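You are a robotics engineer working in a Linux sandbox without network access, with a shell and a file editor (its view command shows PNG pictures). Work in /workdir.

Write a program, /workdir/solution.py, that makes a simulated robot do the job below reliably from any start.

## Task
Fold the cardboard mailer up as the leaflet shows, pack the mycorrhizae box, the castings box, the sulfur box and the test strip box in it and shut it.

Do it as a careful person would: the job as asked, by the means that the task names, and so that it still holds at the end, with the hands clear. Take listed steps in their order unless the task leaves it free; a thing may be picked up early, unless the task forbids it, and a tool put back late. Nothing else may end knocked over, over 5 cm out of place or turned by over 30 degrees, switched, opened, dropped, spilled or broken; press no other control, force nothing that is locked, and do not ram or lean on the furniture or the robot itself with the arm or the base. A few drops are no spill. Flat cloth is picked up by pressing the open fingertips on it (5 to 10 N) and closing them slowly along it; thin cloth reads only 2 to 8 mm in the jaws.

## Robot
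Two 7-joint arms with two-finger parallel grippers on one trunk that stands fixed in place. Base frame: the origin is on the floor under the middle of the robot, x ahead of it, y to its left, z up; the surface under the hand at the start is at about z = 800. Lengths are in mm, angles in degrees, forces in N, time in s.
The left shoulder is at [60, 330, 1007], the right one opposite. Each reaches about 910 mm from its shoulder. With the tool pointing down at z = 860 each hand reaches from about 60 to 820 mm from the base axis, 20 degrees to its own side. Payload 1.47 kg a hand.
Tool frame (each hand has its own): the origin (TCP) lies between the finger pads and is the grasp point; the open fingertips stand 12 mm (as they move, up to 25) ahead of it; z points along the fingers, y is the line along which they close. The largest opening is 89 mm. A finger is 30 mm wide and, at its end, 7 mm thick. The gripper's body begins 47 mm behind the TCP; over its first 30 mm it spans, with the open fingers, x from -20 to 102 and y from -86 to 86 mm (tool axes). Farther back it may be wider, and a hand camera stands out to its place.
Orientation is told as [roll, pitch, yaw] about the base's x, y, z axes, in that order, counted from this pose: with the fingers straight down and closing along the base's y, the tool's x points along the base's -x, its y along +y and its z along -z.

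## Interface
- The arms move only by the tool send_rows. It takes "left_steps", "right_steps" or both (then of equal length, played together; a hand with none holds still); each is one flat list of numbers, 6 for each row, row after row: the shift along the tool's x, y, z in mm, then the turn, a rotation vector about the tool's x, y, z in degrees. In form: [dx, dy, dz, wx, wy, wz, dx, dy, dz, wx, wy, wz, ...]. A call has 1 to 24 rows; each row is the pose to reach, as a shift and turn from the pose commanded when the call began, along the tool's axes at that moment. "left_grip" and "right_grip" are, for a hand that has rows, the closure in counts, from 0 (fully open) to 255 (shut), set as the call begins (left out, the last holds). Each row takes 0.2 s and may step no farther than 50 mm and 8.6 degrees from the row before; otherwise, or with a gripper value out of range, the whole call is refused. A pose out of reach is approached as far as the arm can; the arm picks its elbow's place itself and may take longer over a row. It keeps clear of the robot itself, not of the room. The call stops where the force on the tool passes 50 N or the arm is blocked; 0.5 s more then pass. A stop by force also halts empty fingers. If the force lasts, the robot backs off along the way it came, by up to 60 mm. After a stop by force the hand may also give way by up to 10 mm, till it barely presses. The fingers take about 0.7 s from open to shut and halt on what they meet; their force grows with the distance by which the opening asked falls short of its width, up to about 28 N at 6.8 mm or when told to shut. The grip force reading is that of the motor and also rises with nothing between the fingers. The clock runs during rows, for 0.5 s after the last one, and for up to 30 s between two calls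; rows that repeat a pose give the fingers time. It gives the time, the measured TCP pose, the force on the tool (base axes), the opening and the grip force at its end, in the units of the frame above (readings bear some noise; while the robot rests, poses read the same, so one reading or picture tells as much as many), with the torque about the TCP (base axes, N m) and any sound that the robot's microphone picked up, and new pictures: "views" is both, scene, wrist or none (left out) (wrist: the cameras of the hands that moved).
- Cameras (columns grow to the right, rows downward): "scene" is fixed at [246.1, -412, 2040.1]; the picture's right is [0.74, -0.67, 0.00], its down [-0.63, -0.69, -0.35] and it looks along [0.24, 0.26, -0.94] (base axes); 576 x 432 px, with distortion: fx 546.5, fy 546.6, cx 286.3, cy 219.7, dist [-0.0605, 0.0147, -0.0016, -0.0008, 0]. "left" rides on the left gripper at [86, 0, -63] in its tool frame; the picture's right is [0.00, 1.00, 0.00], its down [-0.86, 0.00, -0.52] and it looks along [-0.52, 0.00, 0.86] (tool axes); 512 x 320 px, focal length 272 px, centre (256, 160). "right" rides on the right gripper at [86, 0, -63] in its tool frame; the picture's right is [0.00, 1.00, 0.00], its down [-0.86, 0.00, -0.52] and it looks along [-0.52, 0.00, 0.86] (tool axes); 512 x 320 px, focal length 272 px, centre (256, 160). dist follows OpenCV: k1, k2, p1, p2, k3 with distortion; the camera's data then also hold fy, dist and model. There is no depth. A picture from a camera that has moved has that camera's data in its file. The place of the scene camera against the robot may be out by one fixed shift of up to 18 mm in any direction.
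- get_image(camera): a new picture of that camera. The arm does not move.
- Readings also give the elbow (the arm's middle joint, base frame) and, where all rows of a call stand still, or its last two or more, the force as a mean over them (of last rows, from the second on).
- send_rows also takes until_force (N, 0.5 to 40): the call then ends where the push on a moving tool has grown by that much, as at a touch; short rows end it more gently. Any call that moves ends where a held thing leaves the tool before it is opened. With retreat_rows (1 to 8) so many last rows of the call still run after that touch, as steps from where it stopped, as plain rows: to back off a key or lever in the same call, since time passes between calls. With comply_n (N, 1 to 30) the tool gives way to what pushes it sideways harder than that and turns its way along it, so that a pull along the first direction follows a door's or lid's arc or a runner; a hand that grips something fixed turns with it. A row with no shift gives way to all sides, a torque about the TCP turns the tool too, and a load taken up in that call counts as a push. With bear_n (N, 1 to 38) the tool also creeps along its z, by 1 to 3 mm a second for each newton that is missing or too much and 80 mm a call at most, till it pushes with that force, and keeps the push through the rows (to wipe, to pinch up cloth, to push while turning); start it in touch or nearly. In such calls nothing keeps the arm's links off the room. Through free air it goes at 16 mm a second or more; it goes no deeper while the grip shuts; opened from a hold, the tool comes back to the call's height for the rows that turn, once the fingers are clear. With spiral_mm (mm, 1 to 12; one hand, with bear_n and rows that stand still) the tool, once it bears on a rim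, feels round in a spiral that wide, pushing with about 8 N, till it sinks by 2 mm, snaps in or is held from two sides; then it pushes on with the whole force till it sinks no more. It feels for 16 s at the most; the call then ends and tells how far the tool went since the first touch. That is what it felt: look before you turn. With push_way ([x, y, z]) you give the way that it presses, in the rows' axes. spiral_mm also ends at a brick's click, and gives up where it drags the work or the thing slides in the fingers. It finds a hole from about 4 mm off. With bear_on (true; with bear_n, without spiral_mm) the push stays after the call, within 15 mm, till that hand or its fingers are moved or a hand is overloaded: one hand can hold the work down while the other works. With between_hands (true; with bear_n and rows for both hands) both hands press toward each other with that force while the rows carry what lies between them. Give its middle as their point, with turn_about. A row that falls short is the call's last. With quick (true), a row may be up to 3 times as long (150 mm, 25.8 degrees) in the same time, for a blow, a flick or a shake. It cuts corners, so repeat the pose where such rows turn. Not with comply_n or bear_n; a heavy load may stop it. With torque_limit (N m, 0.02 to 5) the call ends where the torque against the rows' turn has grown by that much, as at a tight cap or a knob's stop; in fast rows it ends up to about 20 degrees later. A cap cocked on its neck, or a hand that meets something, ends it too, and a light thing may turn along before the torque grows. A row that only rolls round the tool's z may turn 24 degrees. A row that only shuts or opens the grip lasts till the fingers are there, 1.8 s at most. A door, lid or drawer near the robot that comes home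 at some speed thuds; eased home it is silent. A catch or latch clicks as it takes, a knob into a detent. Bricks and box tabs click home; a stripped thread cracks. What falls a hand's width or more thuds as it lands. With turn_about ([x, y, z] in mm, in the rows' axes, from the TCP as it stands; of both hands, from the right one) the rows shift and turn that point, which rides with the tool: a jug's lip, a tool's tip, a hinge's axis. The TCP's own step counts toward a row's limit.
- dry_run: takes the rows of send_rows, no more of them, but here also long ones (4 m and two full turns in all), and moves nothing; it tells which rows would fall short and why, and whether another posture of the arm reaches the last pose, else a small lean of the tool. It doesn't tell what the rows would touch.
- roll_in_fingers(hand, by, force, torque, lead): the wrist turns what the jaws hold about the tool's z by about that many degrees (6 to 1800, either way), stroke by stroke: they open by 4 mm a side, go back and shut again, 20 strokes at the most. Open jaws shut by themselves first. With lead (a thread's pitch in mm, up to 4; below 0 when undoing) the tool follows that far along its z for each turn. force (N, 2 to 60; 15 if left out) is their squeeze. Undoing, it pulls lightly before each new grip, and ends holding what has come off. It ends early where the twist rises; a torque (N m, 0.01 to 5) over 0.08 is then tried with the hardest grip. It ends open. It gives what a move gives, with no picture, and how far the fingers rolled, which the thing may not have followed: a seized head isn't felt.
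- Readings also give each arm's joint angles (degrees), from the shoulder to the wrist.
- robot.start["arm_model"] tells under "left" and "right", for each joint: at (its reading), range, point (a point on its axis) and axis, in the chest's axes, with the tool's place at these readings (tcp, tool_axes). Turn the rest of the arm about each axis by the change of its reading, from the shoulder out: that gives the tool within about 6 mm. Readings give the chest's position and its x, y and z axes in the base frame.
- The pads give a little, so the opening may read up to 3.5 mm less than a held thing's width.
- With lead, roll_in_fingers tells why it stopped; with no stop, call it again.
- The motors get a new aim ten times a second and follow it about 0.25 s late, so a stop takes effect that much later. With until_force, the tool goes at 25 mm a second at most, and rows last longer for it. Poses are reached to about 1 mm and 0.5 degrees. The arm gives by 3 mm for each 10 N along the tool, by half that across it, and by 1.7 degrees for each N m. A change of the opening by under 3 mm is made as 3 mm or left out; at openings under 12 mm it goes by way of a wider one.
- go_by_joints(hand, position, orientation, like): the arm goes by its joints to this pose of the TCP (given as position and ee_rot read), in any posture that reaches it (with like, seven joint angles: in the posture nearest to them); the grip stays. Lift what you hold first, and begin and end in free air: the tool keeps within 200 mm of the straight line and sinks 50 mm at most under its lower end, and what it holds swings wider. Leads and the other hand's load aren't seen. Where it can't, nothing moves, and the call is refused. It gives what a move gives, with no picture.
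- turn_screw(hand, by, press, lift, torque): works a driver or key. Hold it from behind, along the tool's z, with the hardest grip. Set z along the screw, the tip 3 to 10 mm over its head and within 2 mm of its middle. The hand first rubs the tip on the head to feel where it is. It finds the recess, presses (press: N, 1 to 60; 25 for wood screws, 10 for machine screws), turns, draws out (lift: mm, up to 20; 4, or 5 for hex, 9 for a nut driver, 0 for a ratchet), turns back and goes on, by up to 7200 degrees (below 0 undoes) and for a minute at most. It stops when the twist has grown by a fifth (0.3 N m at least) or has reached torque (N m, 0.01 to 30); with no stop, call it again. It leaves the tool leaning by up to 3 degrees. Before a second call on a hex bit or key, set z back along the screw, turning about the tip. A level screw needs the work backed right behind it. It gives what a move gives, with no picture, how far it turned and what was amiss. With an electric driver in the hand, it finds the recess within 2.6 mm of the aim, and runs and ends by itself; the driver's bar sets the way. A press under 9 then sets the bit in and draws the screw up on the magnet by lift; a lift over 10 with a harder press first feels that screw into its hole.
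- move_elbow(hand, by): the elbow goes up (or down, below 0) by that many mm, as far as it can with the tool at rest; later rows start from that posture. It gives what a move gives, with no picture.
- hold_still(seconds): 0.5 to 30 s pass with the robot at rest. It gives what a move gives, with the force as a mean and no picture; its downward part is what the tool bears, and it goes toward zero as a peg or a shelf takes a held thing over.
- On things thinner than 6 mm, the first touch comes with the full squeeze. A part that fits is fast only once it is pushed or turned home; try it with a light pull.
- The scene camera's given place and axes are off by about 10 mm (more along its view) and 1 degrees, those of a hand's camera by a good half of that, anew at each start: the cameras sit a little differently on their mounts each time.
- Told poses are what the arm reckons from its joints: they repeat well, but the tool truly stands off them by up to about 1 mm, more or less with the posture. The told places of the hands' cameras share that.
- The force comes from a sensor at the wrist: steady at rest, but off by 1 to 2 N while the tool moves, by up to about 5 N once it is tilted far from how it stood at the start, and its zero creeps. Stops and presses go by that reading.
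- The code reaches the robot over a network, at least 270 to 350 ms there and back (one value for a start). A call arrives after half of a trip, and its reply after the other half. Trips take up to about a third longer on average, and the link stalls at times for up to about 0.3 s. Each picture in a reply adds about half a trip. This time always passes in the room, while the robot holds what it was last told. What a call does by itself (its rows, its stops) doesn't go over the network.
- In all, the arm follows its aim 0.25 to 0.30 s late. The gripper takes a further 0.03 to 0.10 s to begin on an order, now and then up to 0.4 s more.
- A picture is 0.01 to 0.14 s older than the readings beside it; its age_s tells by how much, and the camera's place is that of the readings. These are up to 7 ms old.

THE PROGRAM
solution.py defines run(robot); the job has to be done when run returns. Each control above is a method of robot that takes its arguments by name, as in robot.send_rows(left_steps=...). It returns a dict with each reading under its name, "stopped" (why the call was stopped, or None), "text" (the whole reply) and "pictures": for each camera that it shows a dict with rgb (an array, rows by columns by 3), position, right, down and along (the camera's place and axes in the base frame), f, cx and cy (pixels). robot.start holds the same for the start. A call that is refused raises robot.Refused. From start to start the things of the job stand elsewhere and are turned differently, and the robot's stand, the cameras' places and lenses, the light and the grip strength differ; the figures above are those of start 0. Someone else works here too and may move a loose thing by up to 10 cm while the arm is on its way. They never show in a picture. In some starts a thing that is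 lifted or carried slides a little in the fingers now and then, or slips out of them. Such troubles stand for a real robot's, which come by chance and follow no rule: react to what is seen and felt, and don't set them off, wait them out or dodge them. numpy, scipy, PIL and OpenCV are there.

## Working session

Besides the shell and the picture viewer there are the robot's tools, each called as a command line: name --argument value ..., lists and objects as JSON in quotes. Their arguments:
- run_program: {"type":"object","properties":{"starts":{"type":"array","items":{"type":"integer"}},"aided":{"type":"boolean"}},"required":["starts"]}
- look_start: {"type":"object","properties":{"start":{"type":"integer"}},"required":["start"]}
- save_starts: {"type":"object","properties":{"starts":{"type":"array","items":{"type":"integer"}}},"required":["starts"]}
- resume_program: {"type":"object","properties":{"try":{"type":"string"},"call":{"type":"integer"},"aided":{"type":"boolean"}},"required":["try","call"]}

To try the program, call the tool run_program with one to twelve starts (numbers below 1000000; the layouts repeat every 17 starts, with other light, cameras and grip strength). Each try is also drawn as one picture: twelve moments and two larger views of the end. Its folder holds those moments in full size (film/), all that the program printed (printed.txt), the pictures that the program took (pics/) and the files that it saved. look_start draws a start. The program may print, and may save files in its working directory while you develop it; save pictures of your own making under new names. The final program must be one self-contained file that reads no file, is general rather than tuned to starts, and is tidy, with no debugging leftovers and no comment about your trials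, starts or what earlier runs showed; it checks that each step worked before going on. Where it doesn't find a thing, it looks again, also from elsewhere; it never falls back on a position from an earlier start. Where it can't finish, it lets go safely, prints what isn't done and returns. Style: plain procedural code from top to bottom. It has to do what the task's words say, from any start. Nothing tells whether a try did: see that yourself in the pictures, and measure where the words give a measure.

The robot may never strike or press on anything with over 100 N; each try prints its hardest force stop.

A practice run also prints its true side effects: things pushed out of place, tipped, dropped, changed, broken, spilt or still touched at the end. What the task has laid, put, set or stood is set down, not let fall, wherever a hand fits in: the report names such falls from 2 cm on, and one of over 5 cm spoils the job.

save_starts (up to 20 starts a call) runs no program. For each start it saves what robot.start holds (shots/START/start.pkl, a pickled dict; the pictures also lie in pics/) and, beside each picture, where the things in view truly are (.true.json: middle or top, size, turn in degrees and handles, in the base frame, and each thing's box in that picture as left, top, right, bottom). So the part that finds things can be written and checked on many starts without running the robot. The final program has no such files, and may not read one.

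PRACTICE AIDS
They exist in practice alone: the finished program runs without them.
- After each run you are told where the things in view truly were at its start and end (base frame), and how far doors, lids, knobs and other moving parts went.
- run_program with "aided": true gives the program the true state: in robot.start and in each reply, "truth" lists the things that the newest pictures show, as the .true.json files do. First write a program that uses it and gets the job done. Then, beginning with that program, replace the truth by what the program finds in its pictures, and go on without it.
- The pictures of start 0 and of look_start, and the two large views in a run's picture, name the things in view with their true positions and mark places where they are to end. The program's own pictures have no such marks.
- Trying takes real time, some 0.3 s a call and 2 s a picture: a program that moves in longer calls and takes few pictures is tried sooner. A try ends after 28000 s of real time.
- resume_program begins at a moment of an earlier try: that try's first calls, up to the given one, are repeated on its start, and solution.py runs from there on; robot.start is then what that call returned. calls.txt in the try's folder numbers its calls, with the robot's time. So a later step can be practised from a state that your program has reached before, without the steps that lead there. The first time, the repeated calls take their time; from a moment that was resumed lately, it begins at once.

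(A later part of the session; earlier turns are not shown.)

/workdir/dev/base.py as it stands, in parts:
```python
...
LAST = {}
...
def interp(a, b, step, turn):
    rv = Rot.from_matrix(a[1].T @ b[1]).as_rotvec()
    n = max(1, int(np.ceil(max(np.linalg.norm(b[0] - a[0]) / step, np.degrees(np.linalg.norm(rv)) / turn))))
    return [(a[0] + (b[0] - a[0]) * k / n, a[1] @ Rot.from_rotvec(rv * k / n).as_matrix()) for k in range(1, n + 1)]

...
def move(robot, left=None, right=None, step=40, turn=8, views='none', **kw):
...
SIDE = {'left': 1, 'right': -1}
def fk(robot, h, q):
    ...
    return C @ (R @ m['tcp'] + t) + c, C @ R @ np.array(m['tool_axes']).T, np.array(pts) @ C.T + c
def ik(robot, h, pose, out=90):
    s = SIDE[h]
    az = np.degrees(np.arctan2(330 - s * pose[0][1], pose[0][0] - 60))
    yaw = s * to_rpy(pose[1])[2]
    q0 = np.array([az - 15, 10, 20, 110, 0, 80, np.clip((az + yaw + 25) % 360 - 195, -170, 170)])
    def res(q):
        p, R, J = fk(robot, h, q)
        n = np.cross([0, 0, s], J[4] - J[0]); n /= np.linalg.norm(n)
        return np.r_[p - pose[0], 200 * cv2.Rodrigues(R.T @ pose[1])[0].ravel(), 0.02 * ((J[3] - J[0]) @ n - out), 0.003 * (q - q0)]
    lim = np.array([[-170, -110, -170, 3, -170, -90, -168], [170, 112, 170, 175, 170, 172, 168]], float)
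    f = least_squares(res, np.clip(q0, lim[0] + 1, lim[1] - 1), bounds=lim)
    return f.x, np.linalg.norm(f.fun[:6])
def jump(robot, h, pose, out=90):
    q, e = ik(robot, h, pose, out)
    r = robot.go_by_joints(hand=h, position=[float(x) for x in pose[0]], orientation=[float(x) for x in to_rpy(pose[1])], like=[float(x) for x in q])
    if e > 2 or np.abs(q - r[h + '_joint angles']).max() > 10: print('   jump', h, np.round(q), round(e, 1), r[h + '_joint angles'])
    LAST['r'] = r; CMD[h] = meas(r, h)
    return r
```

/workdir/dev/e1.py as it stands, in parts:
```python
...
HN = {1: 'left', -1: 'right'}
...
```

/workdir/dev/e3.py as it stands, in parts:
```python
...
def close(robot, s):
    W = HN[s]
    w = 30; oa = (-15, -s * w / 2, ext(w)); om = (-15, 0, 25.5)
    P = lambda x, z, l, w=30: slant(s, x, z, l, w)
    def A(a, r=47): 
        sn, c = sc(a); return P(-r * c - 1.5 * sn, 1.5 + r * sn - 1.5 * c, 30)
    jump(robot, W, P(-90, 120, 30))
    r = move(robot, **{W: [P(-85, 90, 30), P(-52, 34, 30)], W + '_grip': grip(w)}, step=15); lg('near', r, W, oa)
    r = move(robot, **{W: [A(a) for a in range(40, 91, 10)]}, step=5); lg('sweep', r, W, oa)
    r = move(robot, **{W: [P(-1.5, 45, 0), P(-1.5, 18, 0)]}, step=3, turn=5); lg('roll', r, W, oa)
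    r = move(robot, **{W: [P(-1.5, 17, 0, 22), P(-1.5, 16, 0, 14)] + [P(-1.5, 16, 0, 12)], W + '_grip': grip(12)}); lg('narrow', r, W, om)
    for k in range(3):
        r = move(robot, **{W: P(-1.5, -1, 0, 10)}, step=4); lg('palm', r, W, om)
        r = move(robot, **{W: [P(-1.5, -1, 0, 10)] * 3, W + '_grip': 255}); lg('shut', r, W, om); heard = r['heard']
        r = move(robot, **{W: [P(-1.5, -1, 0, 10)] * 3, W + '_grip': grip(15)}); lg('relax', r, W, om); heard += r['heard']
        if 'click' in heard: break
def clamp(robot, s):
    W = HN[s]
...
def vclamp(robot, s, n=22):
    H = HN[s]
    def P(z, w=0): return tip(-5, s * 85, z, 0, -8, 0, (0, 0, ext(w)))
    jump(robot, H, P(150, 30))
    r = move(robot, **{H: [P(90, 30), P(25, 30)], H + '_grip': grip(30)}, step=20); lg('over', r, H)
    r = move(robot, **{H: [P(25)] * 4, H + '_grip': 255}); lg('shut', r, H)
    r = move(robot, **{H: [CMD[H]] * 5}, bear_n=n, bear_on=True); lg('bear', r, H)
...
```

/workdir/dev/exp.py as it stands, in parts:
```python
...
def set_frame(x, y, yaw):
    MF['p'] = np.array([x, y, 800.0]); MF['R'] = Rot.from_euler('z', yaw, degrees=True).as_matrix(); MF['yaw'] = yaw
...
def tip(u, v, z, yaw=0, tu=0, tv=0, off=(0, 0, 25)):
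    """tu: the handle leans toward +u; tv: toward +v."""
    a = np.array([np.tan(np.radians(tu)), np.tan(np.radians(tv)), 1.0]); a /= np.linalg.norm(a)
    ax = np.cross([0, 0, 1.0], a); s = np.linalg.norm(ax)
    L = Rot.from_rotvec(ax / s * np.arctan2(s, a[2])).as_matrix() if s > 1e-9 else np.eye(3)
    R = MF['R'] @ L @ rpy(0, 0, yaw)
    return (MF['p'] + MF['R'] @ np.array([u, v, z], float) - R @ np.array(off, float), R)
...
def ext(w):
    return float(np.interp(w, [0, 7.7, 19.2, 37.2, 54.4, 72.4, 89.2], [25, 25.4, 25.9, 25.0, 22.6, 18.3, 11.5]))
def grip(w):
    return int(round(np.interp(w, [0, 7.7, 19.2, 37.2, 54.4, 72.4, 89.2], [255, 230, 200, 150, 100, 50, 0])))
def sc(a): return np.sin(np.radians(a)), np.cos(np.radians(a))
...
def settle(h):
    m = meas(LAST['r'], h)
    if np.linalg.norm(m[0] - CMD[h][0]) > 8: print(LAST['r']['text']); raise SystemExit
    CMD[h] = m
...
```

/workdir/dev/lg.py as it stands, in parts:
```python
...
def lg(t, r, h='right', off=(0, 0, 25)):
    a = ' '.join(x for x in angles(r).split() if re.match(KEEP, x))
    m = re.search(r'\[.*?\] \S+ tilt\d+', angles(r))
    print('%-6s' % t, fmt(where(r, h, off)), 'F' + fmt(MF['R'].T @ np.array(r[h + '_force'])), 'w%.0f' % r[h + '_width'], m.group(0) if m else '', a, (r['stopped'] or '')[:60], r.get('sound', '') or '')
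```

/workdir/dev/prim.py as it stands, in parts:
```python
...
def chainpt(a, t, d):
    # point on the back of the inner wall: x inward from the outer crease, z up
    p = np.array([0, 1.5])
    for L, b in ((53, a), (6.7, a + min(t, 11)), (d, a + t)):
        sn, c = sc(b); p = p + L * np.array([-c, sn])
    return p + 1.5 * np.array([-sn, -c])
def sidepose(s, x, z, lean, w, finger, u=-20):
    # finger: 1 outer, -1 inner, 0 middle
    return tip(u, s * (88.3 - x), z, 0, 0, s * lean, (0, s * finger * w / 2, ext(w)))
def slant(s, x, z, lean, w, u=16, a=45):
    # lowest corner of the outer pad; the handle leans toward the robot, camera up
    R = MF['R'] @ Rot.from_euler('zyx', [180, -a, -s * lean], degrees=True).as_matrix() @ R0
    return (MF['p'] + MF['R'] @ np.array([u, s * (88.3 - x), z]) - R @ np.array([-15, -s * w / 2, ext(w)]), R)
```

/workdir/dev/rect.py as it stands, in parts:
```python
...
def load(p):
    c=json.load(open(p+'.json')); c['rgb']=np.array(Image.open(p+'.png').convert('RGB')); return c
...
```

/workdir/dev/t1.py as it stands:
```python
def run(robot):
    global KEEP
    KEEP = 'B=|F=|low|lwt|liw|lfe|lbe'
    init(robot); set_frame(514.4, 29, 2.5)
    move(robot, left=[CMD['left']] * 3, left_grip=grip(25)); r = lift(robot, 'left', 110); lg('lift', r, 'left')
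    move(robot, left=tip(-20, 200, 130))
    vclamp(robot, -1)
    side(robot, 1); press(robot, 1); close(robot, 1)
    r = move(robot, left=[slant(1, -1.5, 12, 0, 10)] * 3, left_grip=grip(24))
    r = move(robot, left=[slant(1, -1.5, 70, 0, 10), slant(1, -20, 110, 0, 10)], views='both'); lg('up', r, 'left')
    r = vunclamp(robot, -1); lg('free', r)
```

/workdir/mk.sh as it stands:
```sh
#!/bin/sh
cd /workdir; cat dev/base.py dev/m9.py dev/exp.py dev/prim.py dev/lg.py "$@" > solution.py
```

View /workdir/runs/054_start9/film.png

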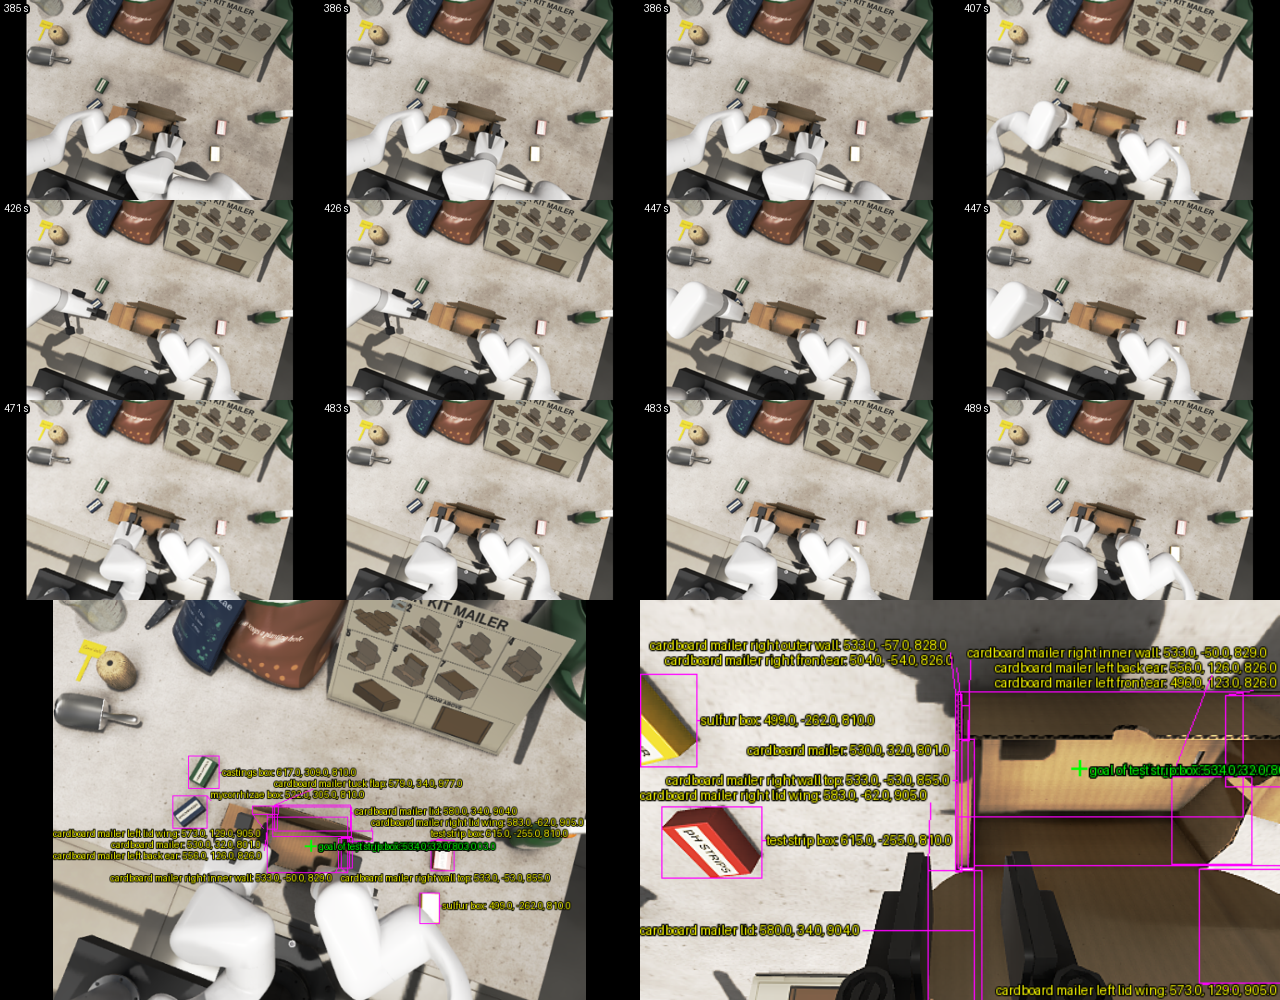

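```bash
cd /workdir; for n in 047 048 049 050 051; do echo "## $n"; grep -v NOTE runs/${n}_start9/printed.txt | sed -E 's/\[[0-9, ]+\] -?[0-9]+ tilt0//; s/ (rbe|rfe|lbe|lfe)=[0-9.]+//g' | cut -c1-110 | tail -14; done; ls runs/051_start9; python3 - <<'E'
import pickle,glob,json,numpy as np
for k in range(17):
    f=sorted(glob.glob(f'/workdir/shots/{k}/**/*scene*.true.json',recursive=True))
    T=json.load(open(f[0])); T=T['things'] if isinstance(T,dict) and 'things' in T else T
    d={t['name']:t for t in T}
    print(k,[(n[:4],[int(x) for x in d[n]['centre'][:2]]) for n in ('cardboard mailer','mycorrhizae box','castings box','sulfur box','test strip box') if n in d])
E
```

```text
## 047
sweep2 (-9.2,-94.1,60.3) F(0.1,-1.1,0.1) w0  riw=34.7 row=86.8 rwt=1.4  
roll   (-8.0,-85.9,58.4) F(-3.3,-12.1,7.7) w0  riw=34.7 row=91.3 rwt=20.4  
roll   (-7.9,-83.3,57.7) F(-4.9,-13.7,11.0) w0  riw=34.7 row=91.5 rwt=43.9  
roll   (-7.5,-82.0,56.4) F(-3.4,-7.7,15.7) w0  riw=34.7 row=91.3 rwt=67.7  
roll   (-7.1,-81.9,54.9) F(-1.0,-1.3,13.2) w0  F=90.7 riw=34.7 row=90.6 rwt=87.5  
roll   (-7.1,-81.8,54.6) F(-3.1,-3.6,18.9) w0  F=90.7 riw=34.7 row=90.6 rwt=91.5  
roll   (-7.1,-81.8,54.5) F(-5.6,-5.7,25.6) w0  F=90.7 riw=34.7 row=90.7 rwt=91.9  
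roll   (-7.1,-81.7,54.4) F(-8.0,-7.7,31.7) w0  F=90.8 riw=34.7 row=90.7 rwt=92.4  
roll   (-7.2,-82.0,54.7) F(-4.3,-3.7,29.2) w0  riw=34.7 row=90.6 rwt=93.6  
wait   (-7.1,-82.1,54.4) F(-4.4,-3.4,28.9) w0  riw=34.7 row=90.5 rwt=96.3  
up     (-9.0,-127.9,110.8) F(0.1,0.1,-0.4) w0  B=85.5 F=91.6 riw=34.9 rwt=56.2  
## 048
near   (-12.2,-140.4,34.3) F(-1.3,-1.4,2.3) w30  riw=36.3 row=50.8 rwt=75.7  
sweep  (-12.4,-112.9,41.6) F(0.1,-0.9,1.1) w30  riw=33.6 row=74.7 rwt=75.4  
sweep  (-12.7,-89.2,48.5) F(-0.0,-0.8,-0.6) w30  riw=33.8 row=89.5 rwt=56.4  
roll   (-12.6,-90.2,47.1) F(-0.5,-1.3,0.5) w30  riw=35.9 row=89.1 rwt=62.8  
roll   (-12.3,-89.8,46.4) F(-0.2,-0.6,1.8) w30  F=91.7 riw=50 row=90.4 rwt=66  
roll   (-11.7,-90.0,37.7) F(1.1,-0.9,4.0) w30  F=91.7 riw=61.6 row=90.3 rwt=68.6  
close  (-11.7,-78.8,35.9) F(0.9,-1.2,3.9) w22  F=91.6 riw=76.9 row=90 rwt=70.2  
close  (-11.9,-82.5,32.2) F(0.6,-2.4,4.4) w15  riw=92 row=90 rwt=74.3  
close  (-11.7,-83.2,31.7) F(-0.1,-0.3,7.2) w14  riw=93.1 row=89.9 rwt=76  
close  (-11.9,-83.6,31.6) F(-1.4,-1.1,8.0) w13  riw=97.3 row=89.8 rwt=73.8  
open   (-12.4,-83.5,31.8) F(-0.8,1.3,0.0) w30  riw=79.5 row=89.6 rwt=73  
up     (-12.7,-86.2,120.6) F(0.5,-0.0,0.0) w30  F=91.5 riw=53.2 rwt=60.3  
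## 049
press  (-6.9,-79.3,50.7) F(-1.6,1.2,15.7) w0  B=62.2 F=62.8 riw=40.5 row=109.4 rwt=12  
press  (-7.0,-78.7,51.7) F(-2.7,3.2,18.8) w0  B=60.1 F=60.8 riw=43.6 row=110.7 rwt=17.5  
wait   (-6.9,-78.2,51.4) F(-1.6,4.5,17.7) w0  B=57.8 F=58.5 riw=43.6 row=111.4 rwt=17.5  
up     (-9.1,-128.0,110.1) F(0.2,-0.2,-0.2) w0  B=62.2 F=64.3 riw=34.8 row=64.6 rwt=6.7  
near   (-11.3,-140.3,33.3) F(0.1,-0.4,-0.1) w30  B=62.2 F=64.3 riw=34.8 row=72.5 rwt=6.6  
sweep  (-10.7,-90.3,49.2) F(0.0,-2.1,1.0) w30  B=62.8 F=64.8 riw=41.1 row=100.6 rwt=11.5  
roll   (-10.4,-88.0,48.5) F(-1.0,-0.6,6.5) w32  B=62.6 F=64.5 riw=72.8 row=96 rwt=18.3  
roll   (-10.1,-87.5,43.8) F(-2.1,-0.0,13.0) w33  B=62.8 F=64.6 riw=100.7 row=96.8 rwt=15.7  
close  (-10.3,-78.3,44.0) F(-4.7,-4.3,20.3) w30  B=62.9 F=64.6 riw=128.4 row=92 rwt=1.6  
close  (-10.2,-79.4,44.0) F(-6.7,-3.5,25.3) w30  B=62.9 F=64.6 riw=129.8 row=90.8 rwt=1.6  
close  (-10.0,-79.3,43.0) F(-5.7,-1.3,26.8) w30  B=62.9 F=64.6 riw=130.3 row=90.4 rwt=1.7  
close  (-10.0,-79.3,43.0) F(-6.2,-0.5,27.2) w30  B=62.9 F=64.6 riw=130.3 row=90.4 rwt=1.7  
open   (-10.0,-79.5,43.1) F(0.5,-0.3,1.1) w28  B=62.9 F=64.6 riw=118.2 row=88.4 rwt=12.8  
up     (-11.0,-85.4,120.1) F(0.3,-0.4,-0.7) w28  B=62.9 F=64.7 riw=76.6 row=65 rwt=7.6  
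## 050
press  (-5.8,-84.4,53.5) F(-3.5,-8.7,23.7) w0  riw=54.5 row=91.3 rwt=29.9  
press  (-6.0,-84.7,54.2) F(-3.7,-6.1,25.5) w0  riw=54.9 row=91.2 rwt=40.5  
wait   (-5.9,-84.7,54.2) F(-3.7,-5.3,24.6) w0  riw=54.2 row=91.2 rwt=42.3  
up     (-9.1,-128.2,110.6) F(0.2,-0.2,-0.2) w0  B=83.3 F=89.2 riw=34.9 rwt=22.1  
near   (-10.0,-141.2,37.9) F(-1.2,-4.0,7.6) w30  riw=47.7 row=55.7 rwt=41.2  
sweep  (-11.6,-90.5,49.5) F(0.1,-1.8,0.9) w30  riw=41.7 row=90.5 rwt=32.2  
roll   (-11.0,-89.2,47.8) F(0.2,-0.0,3.3) w31  riw=62.2 row=90.4 rwt=55.5  
roll   (-10.7,-89.4,37.3) F(0.3,0.2,1.7) w29  riw=58.1 row=89.1 rwt=74.9  
close  (-10.8,-78.4,35.1) F(0.7,0.2,1.6) w22  riw=70.1 row=88.6 rwt=78.7  
close  (-11.0,-81.4,34.2) F(0.6,-0.4,4.5) w15  riw=81.3 row=89.2 rwt=84  
close  (-10.9,-81.5,34.0) F(-2.3,-0.7,11.4) w15  riw=81.7 row=89.1 rwt=83.8  
close  (-10.9,-81.9,34.0) F(-2.9,-0.3,11.2) w14  riw=86.6 row=88.8 rwt=81  
open   (-11.0,-82.1,34.5) F(-0.1,1.0,1.0) w30  riw=72.1 row=87.1 rwt=74.1  
up     (-11.9,-85.5,121.1) F(0.1,-0.3,-0.5) w30  B=83.2 F=89.2 riw=47.4  
## 051
start  (-8.8,-76.3,37.7) F(0.3,0.2,1.7) w29  riw=58.1 row=89.1 rwt=74.9  
close  (-12.5,-75.2,22.5) F(-0.1,-1.3,1.5) w30  F=89.2 riw=62.7 row=89.8 rwt=84.8  
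close  (-12.1,-75.2,10.8) F(0.4,-1.2,2.6) w30  F=89.2 riw=66.8 row=90.1 rwt=87.9  
close  (-12.6,-79.0,10.0) F(0.2,-1.4,0.2) w21  F=89.2 riw=82.6 row=89.2 rwt=83.2  
close  (-12.4,-81.9,10.3) F(-0.1,-1.2,-0.2) w17  riw=96.6 row=89.1 rwt=74.8  
close  (-12.8,-84.2,10.1) F(0.3,-0.2,-0.3) w12  riw=106 row=89.6 rwt=70.7  
close  (-12.5,-85.2,10.1) F(0.3,-0.6,-0.2) w9  riw=110.2 row=90 rwt=69.8  
down   (-12.3,-85.1,9.9) F(-6.2,-5.7,16.6) w9  riw=110.1 row=90.1 rwt=70  
relax  (-12.4,-83.5,7.8) F(0.3,-0.1,-1.5) w14  riw=105.5 row=89.5 rwt=69.2  
open   (-12.4,-83.3,8.0) F(0.4,0.7,0.3) w30  riw=95.1 row=88.6 rwt=69.4  
up     (-12.6,-85.3,119.2) F(-0.2,0.1,-0.4) w30  B=83.3 F=89.2 riw=61.6  
calls.txt
film
film.png
pics
printed.txt
solution.py
0 [('card', [520, 11]), ('myco', [391, 261]), ('cast', [515, 240]), ('sulf', [397, -297]), ('test', [527, -312])]
1 [('card', [483, 23]), ('myco', [392, 236]), ('cast', [505, 274]), ('sulf', [423, -293]), ('test', [541, -293])]
2 [('card', [546, 9]), ('myco', [476, 249]), ('cast', [573, 253]), ('sulf', [465, -295]), ('test', [589, -315])]
3 [('card', [533, -82]), ('myco', [451, 168]), ('cast', [590, 168]), ('sulf', [453, -384]), ('test', [584, -386])]
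4 [('card', [573, 0]), ('myco', [504, 249]), ('cast', [620, 269]), ('sulf', [505, -300]), ('test', [611, -307])]
5 [('card', [585, 53]), ('myco', [493, 274]), ('cast', [615, 317]), ('sulf', [520, -252]), ('test', [649, -208])]
6 [('card', [554, -1]), ('myco', [477, 265]), ('cast', [561, 260]), ('sulf', [444, -290]), ('test', [598, -288])]
7 [('card', [553, -55]), ('myco', [443, 189]), ('cast', [597, 222]), ('sulf', [443, -320]), ('test', [586, -352])]
8 [('card', [564, 33]), ('myco', [482, 273]), ('cast', [587, 264]), ('sulf', [445, -261]), ('test', [565, -295])]
9 [('card', [599, 67]), ('myco', [522, 305]), ('cast', [617, 309]), ('sulf', [499, -262]), ('test', [615, -255])]
10 [('card', [566, 11]), ('myco', [512, 250]), ('cast', [606, 257]), ('sulf', [499, -272]), ('test', [628, -279])]
11 [('card', [587, -41]), ('myco', [503, 198]), ('cast', [605, 214]), ('sulf', [516, -356]), ('test', [616, -354])]
12 [('card', [499, 39]), ('myco', [406, 310]), ('cast', [521, 305]), ('sulf', [433, -244]), ('test', [544, -259])]
13 [('card', [532, -6]), ('myco', [448, 248]), ('cast', [564, 258]), ('sulf', [454, -289]), ('test', [548, -291])]
14 [('card', [571, 24]), ('myco', [454, 237]), ('cast', [577, 261]), ('sulf', [447, -285]), ('test', [576, -311])]
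15 [('card', [561, 49]), ('myco', [441, 304]), ('cast', [570, 320]), ('sulf', [450, -217]), ('test', [567, -246])]
16 [('card', [599, 92]), ('myco', [499, 375]), ('cast', [602, 370]), ('sulf', [502, -175]), ('test', [611, -209])]
```

```bash
cd /workdir; cat dev/m9.py | cut -c1-1500; cat dev/model.py; cat dev/c1.py | head -40
```

```text
MODEL = {'left': {'at': [63.6, -34.5, -24.66, 118.48, -13.76, 93.37, -137.86], 'range': [[-175.0, 175.0], [-116.0, 118.0], [-175.0, 175.0], [-3.0, 181.0], [-175.0, 175.0], [-95.0, 178.0], [-175.0, 175.0]], 'point': [[60.0, 330.0, 0.0], [60.0, 330.0, 0.0], [-13.8, 478.7, 241.5], [23.3, 453.2, 268.5], [286.2, 240.8, 364.0], [286.2, 240.8, 364.0], [342.7, 190.0, 267.1]], 'axis': [[0.0, 0.0, -1.0], [0.8957, 0.4446, 0.0], [0.2518, -0.5073, -0.8241], [0.6611, 0.7121, -0.2364], [-0.7413, 0.6685, -0.0594], [0.6696, 0.7427, 0.0011], [-0.0011, -0.0004, 1.0]], 'slides': [False, False, False, False, False, False, False], 'tcp': [342.9, 190.0, 117.3], 'tool_axes': [[-1.0, -0.0018, -0.0011], [-0.0018, 1.0, 0.0004], [0.0011, 0.0004, -1.0]]}, 'right': {'at': [45.85, -8.82, -16.71, 114.41, -2.65, 74.06, -149.93], 'range': [[-175.0, 175.0], [-116.0, 118.0], [-175.0, 175.0], [-3.0, 181.0], [-175.0, 175.0], [-95.0, 178.0], [-175.0, 175.0]], 'point': [[60.0, -330.0, 0.0], [60.0, -330.0, 0.0], [28.7, -362.2, 289.5], [74.1, -337.1, 297.2], [379.4, -164.6, 277.6], [379.4, -164.6, 277.6], [445.2, -126.6, 180.6]], 'axis': [[0.0, 0.0, 1.0], [-0.7175, 0.6965, 0.0], [-0.1068, -0.1101, 0.9882], [-0.4893, 0.871, 0.0441], [0.8323, 0.4815, -0.2747], [-0.5008, 0.8656, -0.0003], [0.0, -0.0003, -1.0]], 'slides': [False, False, False, False, False, False, False], 'tcp': [445.2, -126.6, 30.8], 'tool_axes': [[-1.0, 0.0003, 0.0], [0.0003, 1.0, -0.0003], [0.0, -0.0003, -1.0]]}}
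# kinematic model of mailer + gripper for clearance checks (mailer frame, table at z=0)
import numpy as np, cv2
from scipy.spatial.transform import Rotation as Rot
from scipy.spatial import cKDTree
def arcpts():
    return [(105.5, 77), (108, 85), (113, 93), (121, 101), (131, 109), (140, 114), (148, 118)]
def panels():
    P = {}
    P['base'] = (None, None, None, [(-51.6, -88.3), (51.5, -88.3), (51.5, 88.3), (-51.6, 88.3)])
    P['F'] = ('base', (-51.6, 0), (0, 1, 0), [(-51.6, -85), (-104.7, -85), (-104.7, 85), (-51.6, 85)])
    P['B'] = ('base', (51.5, 0), (0, -1, 0), [(51.5, -85), (104.6, -85), (104.6, 85), (51.5, 85)])
    P['LID'] = ('B', (104.6, 0), (0, -1, 0), [(104.6, -77), (203.8, -77), (203.8, 77), (104.6, 77)])
    P['TUCK'] = ('LID', (203.8, 0), (0, -1, 0), [(203.8, -71), (238, -71), (250, -59), (250, 59), (238, 71), (203.8, 71)])
    for s, n in ((1, 'l'), (-1, 'r')):
        ax = (s, 0, 0); m = lambda q: [(a, s * b) for a, b in q]
        ear = [(53.5, 85), (53.5, 127), (57, 131), (87, 131), (101, 100), (101, 85)]
        P[n + 'fe'] = ('F', (0, s * 85), ax, m([(-a, b) for a, b in ear]))
        P[n + 'be'] = ('B', (0, s * 85), ax, m(ear))
        P[n + 'ow'] = ('base', (0, s * 88.3), ax, m([(-52.5, 88.3), (52.5, 88.3), (52.5, 141.3), (-52.5, 141.3)]))
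        P[n + 'wt'] = (n + 'ow', (0, s * 141.3), ax, m([(-49, 141.3), (49, 141.3), (49, 148), (-49, 148)]))
        P[n + 'iw'] = (n + 'wt', (0, s * 148), ax, m([(-49, 148), (49, 148), (46.5, 198.5), (-46.5, 198.5)]))
        P[n + 'lw'] = ('LID', (0, s * 77), ax, m(arcpts() + [(180, 118), (196, 77)]))
    return P
PAN = panels()
def frames(ang):
    T = {}
    for n, (par, piv, ax, poly) in PAN.items():
        if par is None: T[n] = (np.eye(3), np.zeros(3)); continue
        R = Rot.from_rotvec(np.array(ax) * np.radians(ang.get(n, 0))).as_matrix(); c = np.array([piv[0], piv[1], 1.5])
        Rp, tp = T[par]; T[n] = (Rp @ R, Rp @ (c - R @ c) + tp)
    return T
def box(x, y, z, d=3.0):
    g = [np.linspace(a, b, max(2, int(abs(b - a) / d) + 1)) for a, b in (x, y, z)]
    G = np.stack(np.meshgrid(*g, indexing='ij'), -1)
    m = np.ones(G.shape[:3], bool); m[1:-1, 1:-1, 1:-1] = False
    return G[m]
def ext(w): return float(np.interp(w, [0, 7.7, 19.2, 37.2, 54.4, 72.4, 89.2], [25, 25.4, 25.9, 25.0, 22.6, 18.3, 11.5]))
_G = {}
def gripper(w):
    w = round(w)
    if w in _G: return _G[w]
    e = ext(w); parts = {}
    for s, n in ((1, '+'), (-1, '-')):
        f = np.vstack([box((-15, 15), (w / 2, w / 2 + 7), (e - 39, e), 2), box((-8, 8), (w / 2 + 7, w / 2 + 13), (e - 39, e - 9), 2)])
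        ky, kz = 54 + 32 * w / 89, -37 - 28 * w / 89
        a = np.array([0, w / 2 + 13, e - 30]); b = np.array([0, ky, kz]); c = np.array([0, 52, -85]); d = np.array([0, w / 2 + 4, e - 42]); g = np.array([0, 20, -50])
        k = np.vstack([np.linspace(p, q, 20) + [x, 0, 0] for x in (-8, 0, 8) for p, q in ((a, b), (b, c), (d, g))])
        parts['fing' + n] = f * [1, s, 1]; parts['knuck' + n] = k * [1, s, 1]
    B = box((-1, 1), (-52, 52), (-155, -47), 0.25 * 16); B = np.vstack([B + [0, 0, 0], box((-1, 1), (-52, 52), (-155, -47), 4)])
    zs = np.arange(-155, -46, 4.); out = []
    for z in zs:
        hx = np.interp(z, [-155, -47], [38, 24]); out.append(box((-hx, hx), (-52, 52), (z, z + .1), 4) if z > -50 else np.vstack([box((-hx, hx), (y, y + .1), (z, z + .1), 4) for y in (-52, 52)] + [box((x, x + .1), (-52, 52), (z, z + .1), 4) for x in (-hx, hx)]))
    parts['body'] = np.vstack(out)
    parts['xbox'] = box((-58, -35), (-20, 20), (-125, -85), 4)
    parts['cam'] = np.vstack([box((75, 112), (-15, 15), (-98, -63), 4), box((24, 75), (-8, 8), (-98, -80), 4)])
    t = np.radians(np.arange(0, 360, 8)); parts['wrist'] = np.vstack([np.stack([46 * np.cos(t), 46 * np.sin(t), t * 0 + z], 1) for z in np.arange(-290, -150, 6.)])
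    _G[w] = parts; return parts
def pdist(pts, poly):
    q = np.array(poly, float); p = pts[:, :2]; d = np.full(len(p), 1e9); ins = np.zeros(len(p), bool)
    for a, b in zip(q, np.roll(q, -1, 0)):
        t = np.clip((p - a) @ (b - a) / ((b - a) @ (b - a)), 0, 1); d = np.minimum(d, np.linalg.norm(p - a - t[:, None] * (b - a), axis=1))
        if a[1] != b[1]: ins ^= ((a[1] > p[:, 1]) != (b[1] > p[:, 1])) & (p[:, 0] < a[0] + (p[:, 1] - a[1]) * (b[0] - a[0]) / (b[1] - a[1]))
    d[ins] = 0; h = np.abs(pts[:, 2] - 1.5) - 1.5
    return np.where(d > 0, np.hypot(d, np.maximum(h, 0)), h)
def clear(pose, w, ang, other=None, lim=10):
    p, R = pose; p = p - [0, 0, 800]; T = frames(ang); res = []
    for gn, G in gripper(w).items():
        W = G @ R.T + p
        res.append((W[:, 2].min(), gn, 'table'))
        if W[np.abs(W[:, 1]) > 215, 2].size: res.append((W[np.abs(W[:, 1]) > 215, 2].min() - 20, gn, 'boxes'))
        for n, (Rp, tp) in T.items(): res.append((pdist((W - tp) @ Rp, PAN[n][3]).min(), gn, n))
        if other:
            for on, O in gripper(other[1]).items():
                res.append((cKDTree(O @ other[0][1].T + other[0][0] - [0, 0, 800]).query(W, distance_upper_bound=60)[0].min() - 2, gn, 'H.' + on))
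    return ' '.join('%s/%s=%.0f' % (g, n, d) for d, g, n in sorted(res) if d < lim)
import sys; sys.path.insert(0,'dev')
exec(open('dev/base.py').read()+open('dev/exp.py').read()+open('dev/prim.py').read())
from model import clear
set_frame(0,0,0)
H=(tip(1.5,85,12,0,-10),3)
for x,z,l,w in ((-85,90,30,30),(-1.5,47,30,30),(-1.5,45,0,30),(-1.5,20,0,30),(-1.5,9,0,12)):
    p=slant(-1,x,z,l,w); print(np.round(p[0]-[0,0,800]),np.round(p[1][:,2],2),clear(p,w,dict(F=90,B=90,row=90,rwt=80,riw=70,rfe=90,rbe=90,rlw=15),H,14))
```

```bash
cd /workdir; cat > dev/k1.py <<'E'
import sys; sys.path.insert(0,'dev')
exec(open('dev/base.py').read()+open('dev/m9.py').read()+open('dev/exp.py').read()+open('dev/prim.py').read())
class R: start={'chest axes':np.eye(3),'chest position':[0,0,1007]}
lim = np.array([[-172, -113, -172, 0, -172, -92, -172], [172, 115, 172, 178, 172, 175, 172]], float)
def solve(h,pose,q0,out):
    s=SIDE[h]
    def res(q):
        p, Rm, J = fk(R, h, q)
        n = np.cross([0, 0, s], J[4] - J[0]); n /= np.linalg.norm(n)
        return np.r_[p - pose[0], 200 * cv2.Rodrigues(Rm.T @ pose[1])[0].ravel(), 0.1 * ((J[3] - J[0]) @ n - out), 0.003 * (q - q0)]
    f=least_squares(res,np.clip(q0,lim[0]+1,lim[1]-1),bounds=lim); return f.x,np.linalg.norm(f.fun[:6]),fk(R,h,f.x)[2]
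if __name__=='__main__':
  for h,y in (('left',30),('left',90),('left',-60),('right',30)):
    s=SIDE[h]; set_frame(530,y,0)
    for out in (50,120,200,260):
        for q0 in ([40,-10,-20,130,-20,10,40],[40,-10,-20,130,160,-10,-140],[-20,40,60,130,-90,30,90]):
            q,e,J=solve(h,slant(s,-1.5,10,0,10),np.array(q0,float),out)
            print(h,y,out,np.round(q),round(e,1),np.round(J[3]))
E
python3 dev/k1.py
```

```text
left 30 50 [ -17.   16.   44.  134. -111.   28.  124.] 0.0 [ 182.  329. 1278.]
left 30 50 [  87.   35.  -57.  118.  172.   -6. -128.] 3.1 [ 113.  142. 1232.]
left 30 50 [ -17.   16.   44.  134. -111.   28.  124.] 0.0 [ 182.  329. 1278.]
left 30 120 [ -40.   29.   69.  136. -113.   41.  117.] 0.0 [ 211.  393. 1255.]
left 30 120 [  87.   34.  -56.  118.  172.   -6. -128.] 4.3 [ 115.  144. 1233.]
left 30 120 [ -40.   29.   69.  136. -113.   41.  117.] 0.0 [ 211.  393. 1255.]
left 30 200 [ -49.   49.   82.  138. -118.   58.  109.] 0.0 [ 246.  466. 1195.]
left 30 200 [  86.   33.  -55.  118.  172.   -7. -129.] 5.8 [ 117.  147. 1235.]
left 30 200 [ -49.   49.   82.  138. -118.   58.  109.] 0.0 [ 246.  466. 1195.]
left 30 260 [ -52.   73.   88.  140. -126.   77.   98.] 0.0 [ 273.  519. 1093.]
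left 30 260 [  85.   33.  -55.  118.  172.   -7. -129.] 6.9 [ 119.  149. 1236.]
left 30 260 [ -52.   73.   88.  140. -126.   77.   98.] 0.0 [ 273.  519. 1093.]
left 90 50 [ -34.   14.   51.  138. -121.   23.  127.] 0.0 [ 167.  352. 1284.]
left 90 50 [  84.   28.  -60.  126.  172.   -0. -136.] 3.4 [ 121.  176. 1254.]
left 90 50 [ -34.   14.   52.  138. -121.   23.  127.] 0.0 [ 167.  352. 1284.]
left 90 120 [ -55.   27.   74.  140. -120.   35.  117.] 0.0 [ 185.  421. 1261.]
left 90 120 [  83.   27.  -59.  126.  172.   -1. -137.] 4.9 [ 123.  179. 1256.]
left 90 120 [ -55.   27.   74.  140. -120.   35.  117.] 0.0 [ 185.  421. 1261.]
left 90 200 [ -62.   47.   84.  142. -122.   51.  106.] 0.0 [ 207.  499. 1204.]
left 90 200 [  82.   26.  -58.  126.  172.   -1. -138.] 6.7 [ 126.  184. 1258.]
left 90 200 [ -62.   47.   84.  142. -122.   51.  106.] 0.0 [ 207.  499. 1203.]
left 90 260 [ -65.   69.   88.  145. -127.   69.   95.] 0.0 [ 223.  556. 1111.]
left 90 260 [  81.   25.  -57.  126.  172.   -1. -139.] 8.0 [ 128.  187. 1259.]
left 90 260 [ -65.   69.   88.  145. -127.   69.   95.] 0.0 [ 223.  556. 1111.]
left -60 50 [  6.  21.  33. 125. -99.  34. 120.] 0.0 [ 205.  287. 1264.]
left -60 50 [ 34.  35.  22. 115.  85. -45. -50.] 0.0 [ 221.  197. 1220.]
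left -60 50 [  6.  21.  33. 125. -99.  34. 120.] 0.0 [ 205.  287. 1264.]
left -60 120 [ -18.   33.   61.  126. -106.   48.  117.] 0.0 [ 247.  343. 1239.]
left -60 120 [ 13.  45.  48. 114.  77. -60. -54.] 0.0 [ 276.  240. 1191.]
left -60 120 [ -18.   33.   61.  126. -106.   49.  117.] 0.0 [ 247.  343. 1239.]
left -60 200 [ -30.   54.   78.  127. -115.   68.  110.] 0.0 [ 296.  406. 1172.]
left -60 200 [ -2.  69.  74. 111.  61. -83. -66.] 0.0 [ 340.  290. 1098.]
left -60 200 [ -30.   54.   78.  127. -115.   68.  110.] 0.0 [ 296.  406. 1172.]
left -60 260 [ -34.   89.   91.  131. -133.   95.   94.] 0.0 [ 332.  450. 1012.]
left -60 260 [ -4.  80.  82. 109.  53. -92. -73.] 0.4 [ 353.  300. 1050.]
left -60 260 [ -34.   90.   92.  131. -134.   96.   94.] 0.0 [ 333.  450. 1008.]
right 30 50 [  -1.   19.   36.  128. -103.   32.  122.] 0.0 [ 197. -302. 1270.]
right 30 50 [ 30.  31.  23. 122.  80. -43. -45.] 0.0 [ 217. -215. 1232.]
right 30 50 [  -1.   19.   36.  128. -103.   32.  122.] 0.0 [ 197. -302. 1269.]
right 30 120 [ -25.   31.   64.  130. -108.   46.  117.] 0.0 [ 236. -361. 1245.]
right 30 120 [  8.  41.  49. 120.  74. -58. -51.] 0.0 [ 272. -259. 1204.]
right 30 120 [ -25.   31.   64.  130. -108.   46.  117.] 0.0 [ 236. -361. 1245.]
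right 30 200 [ -36.   52.   79.  131. -116.   64.  110.] 0.0 [ 281. -427. 1182.]
right 30 200 [ -7.  63.  72. 117.  63. -79. -62.] 0.0 [ 333. -311. 1124.]
right 30 200 [ -36.   52.   79.  131. -116.   64.  110.] 0.0 [ 281. -427. 1181.]
right 30 260 [ -40.   80.   89.  134. -128.   87.   98.] 0.0 [ 315. -475. 1057.]
right 30 260 [-10.  80.  83. 115.  53. -92. -73.] 0.3 [ 354. -329. 1052.]
right 30 260 [ -40.   80.   89.  134. -128.   87.   98.] 0.0 [ 315. -475. 1056.]
```

```bash
cd /workdir; python3 - <<'E'
s=open('dev/base.py').read()
s=s.replace("def ik(robot, h, pose, out=90):","def ik(robot, h, pose, out=90, q0=None):")
s=s.replace("    q0 = np.array([az - 15, 10, 20, 110, 0, 80, np.clip((az + yaw + 25) % 360 - 195, -170, 170)])","    if q0 is None: q0 = [az - 15, 10, 20, 110, 0, 80, np.clip((az + yaw + 25) % 360 - 195, -170, 170)]\n    q0 = np.array(q0, float)")
s=s.replace("def jump(robot, h, pose, out=90):\n    q, e = ik(robot, h, pose, out)","def jump(robot, h, pose, out=90, q0=None):\n    q, e = ik(robot, h, pose, out, q0)")
open('dev/base.py','w').write(s)
s=open('dev/e3.py').read()
s=s.replace("jump(robot, W, P(-90, 120, 30))","move(robot, **{W: tip(-80, s * 220, 220)}); jump(robot, W, P(-110, 200, 20), 130, [-35, 30, 65, 135, -110, 42, 117]); print(LAST['r'][W + '_joint angles'])")
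s=s.replace("        if 'click' in heard: break","        if 'click' in heard: break\n    print(LAST['r'][W + '_joint angles'])")
s=s.replace("jump(robot, H, P(150, 30))","move(robot, **{H: slant(s, -110, 200, 20, 30)}); jump(robot, H, tip(-80, s * 220, 220)); move(robot, **{H: P(130, 30)})")
s+='''
def midpt(a, b, d):
    p = np.array([0, 1.5])
    for L, t in ((53, a), (6.7, a + 8), (d, b)):
        sn, c = sc(t); p = p + L * np.array([-c, sn])
    return p
def side(robot, s):
    W, H = HN[s], HN[-s]
    w = 45; oa = (0, s * w / 2, ext(w)); U = -26
    def at(v, z, lean=6): return tip(U, s * v, z, 0, 0, s * lean, oa)
    move(robot, **{W: [at(203.5, 110), at(203.5, 8)], W + '_grip': grip(w)}); settle(W)
    r = move(robot, **{W: at(203.5, -1.0)}, step=3); lg('table', r, W, oa)
    def arc(a):
        sn, c = sc(a); return at(144.5 + 46 * c, -1 + 46 * sn, np.interp(a, [20, 70], [6, 30]))
    r = move(robot, **{W: arc(0)}, step=3)
    r = move(robot, **{W: [arc(a) for a in range(5, 56, 5)]}); lg('arc', r, W, oa)
    def G(a, b, w=0, f=0): return sidepose(s, *midpt(a, b, 26), 90 - b, w, f, np.interp(a, [0, 30], [U, -20]))
    r = move(robot, **{W: G(0, 60, 45, 1)}, step=5); lg('deep', r, W, oa)
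    r = move(robot, **{W: [G(0, 60, 20, 1)] + [G(0, 60)] * 4, W + '_grip': 255}); lg('grip', r, W)
    r = move(robot, **{W: [G(a, 60 + a * 0.9) for a in range(5, 36, 5)]}); lg('lift', r, W)
    w = 28; oa = (0, s * w / 2, ext(w))
    S = lambda a, t=62: sidepose(s, *chainpt(a, t, 28), np.interp(a, [35, 75], [0, 35]), w, 1, np.interp(a, [35, 60], [-20, -10]))
    r = move(robot, **{W: [S(35, 56)] + [S(a) for a in (40, 50, 60)], W + '_grip': grip(w)}); lg('sweep', r, W, oa)
    r = move(robot, **{W: [S(a) for a in (70, 80, 90, 95)]}); lg('sweep', r, W, oa)
    robot.hold_still(seconds=5)
    r = move(robot, **{W: [sidepose(s, *chainpt(a, 55, 32), 35, w, 1, -10) for a in (80, 65)] + [sidepose(s, -50, 110, 35, w, 1, -10), sidepose(s, -105, 115, 38, 40, -1, -10)]}, views='both'); lg('rel', r, W, oa)
'''
open('dev/e3.py','w').write(s)
E
./mk.sh dev/e1.py dev/e3.py dev/t1.py
```

```text
(no output)
```

resume_program --try "052_start9" --call 151 --aided true

```text
start 9: the program ran to its end; ended at 499 s after 49 calls; force stops 0; side effects: none; picture: runs/055_start9/film.png
truly, at the start (base frame, mm): cardboard mailer middle [599.0, 67.0, 801.0], turned -100.0 degrees; mycorrhizae box middle [522.0, 305.0, 810.0], turned -31.0 degrees; cardboard mailer inside top [603.0, 66.0, 803.0], turned -100.0 degrees; castings box middle [617.0, 309.0, 810.0], turned -9.0 degrees; sulfur box middle [499.0, -262.0, 810.0], turned 16.0 degrees; test strip box middle [615.0, -255.0, 810.0], turned 11.0 degrees; cardboard mailer right front ear middle [505.0, -26.0, 801.0], turned to -0.0 degrees (shut 90.0, open 0.0); cardboard mailer right inner wall middle [569.0, -105.0, 801.0], turned to -0.0 degrees (shut 90.0, open 0.0); cardboard mailer right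 wall top middle [574.0, -76.0, 801.0], turned to -0.0 degrees (shut 90.0, open 0.0); cardboard mailer right outer wall middle [579.0, -47.0, 801.0], turned to -0.0 degrees (shut 90.0, open 0.0); cardboard mailer front wall middle [522.0, 80.0, 801.0], turned to 0.0 degrees (shut 90.0, open 0.0); cardboard mailer right back ear middle [656.0, -52.0, 801.0], turned to 0.0 degrees (shut 90.0, open 0.0); cardboard mailer back wall middle [676.0, 53.0, 801.0], turned to -0.0 degrees (shut 90.0, open 0.0); cardboard mailer left front ear middle [542.0, 185.0, 801.0], turned to -0.0 degrees (shut 90.0, open 0.0); cardboard mailer right lid wing middle [735.0, -55.0, 801.0], turned to 0.0 degrees (shut 90.0, open 0.0); cardboard mailer lid middle [751.0, 40.0, 801.0], turned to -0.0 degrees (shut 90.0, open 0.0)
truly, at the end (base frame, mm): cardboard mailer middle [523.0, 29.0, 801.0], turned -88.0 degrees; mycorrhizae box middle [522.0, 305.0, 810.0], turned -31.0 degrees; cardboard mailer inside top [527.0, 29.0, 803.0], turned -88.0 degrees; castings box middle [617.0, 309.0, 810.0], turned -9.0 degrees; sulfur box middle [499.0, -262.0, 810.0], turned 16.0 degrees; test strip box middle [615.0, -255.0, 810.0], turned 11.0 degrees; cardboard mailer left lid wing middle [570.0, 126.0, 905.0], turned to 10.2 degrees (shut 90.0, open 0.0); cardboard mailer right lid wing middle [580.0, -65.0, 905.0], turned to 0.1 degrees (shut 90.0, open 0.0); cardboard mailer right wall top middle [526.0, -56.0, 855.0], turned to 85.6 degrees (shut 90.0, open 0.0); cardboard mailer left back ear middle [550.0, 117.0, 827.0], turned to 83.8 degrees (shut 90.0, open 0.0); cardboard mailer left front ear middle [489.0, 120.0, 826.0], turned to 71.4 degrees (shut 90.0, open 0.0); cardboard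 mailer lid middle [577.0, 31.0, 904.0], turned to 0.9 degrees (shut 90.0, open 0.0); cardboard mailer tuck flap middle [578.0, 31.0, 977.0], turned to -0.0 degrees (shut 90.0, open 0.0); cardboard mailer right front ear middle [497.0, -57.0, 826.0], turned to 89.4 degrees (shut 90.0, open 0.0); cardboard mailer right inner wall middle [526.0, -53.0, 829.0], turned to 93.6 degrees (shut 90.0, open 0.0); cardboard mailer right outer wall middle [526.0, -60.0, 828.0], turned to 89.5 degrees (shut 90.0, open 0.0)
truly, parts that move: cardboard mailer right front ear turns from 90 (shut) to 0 (open) degrees: -0 at the start, -0 to 89.5 on the way, 89.4 at the end; cardboard mailer right inner wall turns from 90 (shut) to 0 (open) degrees: -0 at the start, -0 to 95.1 on the way, 93.6 at the end; cardboard mailer right wall top turns from 90 (shut) to 0 (open) degrees: -0 at the start, -0 to 86.8 on the way, 85.6 at the end; cardboard mailer right outer wall turns from 90 (shut) to 0 (open) degrees: -0 at the start, -0 to 90.5 on the way, 89.5 at the end; cardboard mailer front wall turns from 90 (shut) to 0 (open) degrees: 0 at the start, 0 to 91.1 on the way, 90.8 at the end; cardboard mailer right back ear turns from 90 (shut) to 0 (open) degrees: 0 at the start, 0 to 90 on the way, 89.4 at the end; cardboard mailer back wall turns from 90 (shut) to 0 (open) degrees: -0 at the start, -0 to 88.4 on the way, 88.3 at the end; cardboard mailer left front ear turns from 90 (shut) to 0 (open) degrees: -0 at the start, -0 to 96.6 on the way, 71.4 at the end
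-0.1,-0.3) w28 [523, 26, 801] 2 tilt0 B=88.3 F=89.2 lbe=83.7 lfe=88.7  
sweep  (-9.5,57.2,72.4) F(0.4,0.6,-0.2) w28 [523, 26, 802] 2 tilt0 F=89.2 lbe=83.7 lfe=88.7  
rel    (-10.2,219.5,92.5) F(-0.2,-0.1,-0.1) w28 [523, 26, 801] 2 tilt0 B=88.3 F=89.2 liw=34.5  
sweep2 (-10.3,94.4,59.1) F(-0.0,-0.1,-0.1) w0 [523, 27, 802] 2 tilt0 lbe=83.7 lfe=88.7 liw=34.5  
press  (-10.1,80.4,54.7) F(0.0,0.1,0.1) w0 [523, 27, 802] 2 tilt0 lbe=83.7 lfe=88.7  
press  (-9.0,76.1,52.8) F(-0.1,1.2,5.1) w0 [523, 27, 801] 2 tilt0 lbe=83.7 lfe=96.6  
press  (-8.3,78.6,50.9) F(0.4,0.5,6.2) w0 [523, 27, 801] 2 tilt0 lbe=83.7 lfe=88.5  
press  (-8.0,82.7,49.1) F(1.5,-1.6,7.0) w0 [523, 27, 801] 2 tilt0 lbe=83.7 lfe=78.2  
wait   (-8.0,82.9,49.0) F(1.3,-1.2,7.5) w0 [523, 27, 801] 2 tilt0 lbe=83.7 lfe=77.9  
up     (-10.4,198.0,149.7) F(0.1,-0.4,-0.2) w0 [523, 27, 802] 2 tilt0 B=88.4 F=91.1 liw=34.5  
   jump left [-167.   13.  170.  127. -150.  -20.  168.] 7.6 [-85.4, -47.1, 60.6, 135.3, -89.4, -61.0, 125.3]
[-85.4, -47.1, 60.6, 135.3, -89.4, -61.0, 125.3]
near   (16.4,140.4,33.9) F(0.3,-0.2,-0.1) w30 [523, 28, 802] 2 tilt0 lbe=83.7 lfe=73.4 liw=34.5  
sweep  (15.7,89.8,48.5) F(0.1,0.1,0.1) w30 [523, 28, 802] 2 tilt0 F=91 lbe=83.7 lfe=73.4  
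roll   (17.5,90.1,20.0) F(2.4,0.8,4.3) w30 [523, 28, 801] 2 tilt0 lbe=85.1 lfe=73.2  
narrow (15.5,83.3,16.0) F(0.2,-0.2,-0.3) w12 [523, 28, 802] 2 tilt0 lbe=86.4 lfe=64.8  
palm   (19.4,85.0,11.4) F(1.0,-0.9,25.7) w12 [523, 28, 801] 2 tilt0 lbe=84.7 lfe=64.4 liw=34.5  
shut   (21.6,85.0,11.4) F(4.8,0.1,24.7) w3 [523, 28, 801] 2 tilt0 lbe=89.8 lfe=72 liw=34.5  
relax  (21.5,85.2,11.6) F(0.3,-0.2,-0.1) w16 [523, 28, 802] 2 tilt0 lbe=83.8 lfe=63.3 liw=34.5  
palm   (21.9,85.2,11.0) F(0.6,-0.1,0.0) w16 [523, 28, 802] 2 tilt0 lbe=83.8 lfe=63.5 liw=34.5  
shut   (21.5,85.4,11.1) F(0.5,0.3,0.3) w3 [523, 28, 802] 2 tilt0 lbe=89.6 lfe=69.8 liw=34.5  
relax  (22.1,85.6,11.0) F(0.3,-0.4,-0.2) w16 [523, 28, 802] 2 tilt0 lbe=83.8 lfe=63.9 liw=34.5  
palm   (22.1,85.6,11.0) F(0.3,-0.2,-0.1) w16 [523, 28, 802] 2 tilt0 lbe=83.8 lfe=63.9 liw=34.5  
shut   (21.9,85.6,11.2) F(-0.0,-0.3,0.0) w3 [523, 29, 802] 2 tilt0 lbe=89.6 lfe=71.4 liw=34.5  
relax  (22.1,85.2,11.0) F(0.4,0.1,-0.2) w16 [523, 29, 802] 2 tilt0 lbe=83.8 lfe=64 liw=34.5  
[-78.5, -49.2, 96.3, 140.3, -61.4, -23.4, 109.2]
up     (26.5,103.4,121.4) F(0.5,0.2,-0.3) w24 [523, 29, 802] 2 tilt0 B=88.1 F=90.8 lbe=83.8  
free   (-22.6,-84.9,131.6) F(0.0,0.0,-0.8) w24 [523, 29, 801] 2 tilt0 lbe=83.8 lfe=71.4
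```

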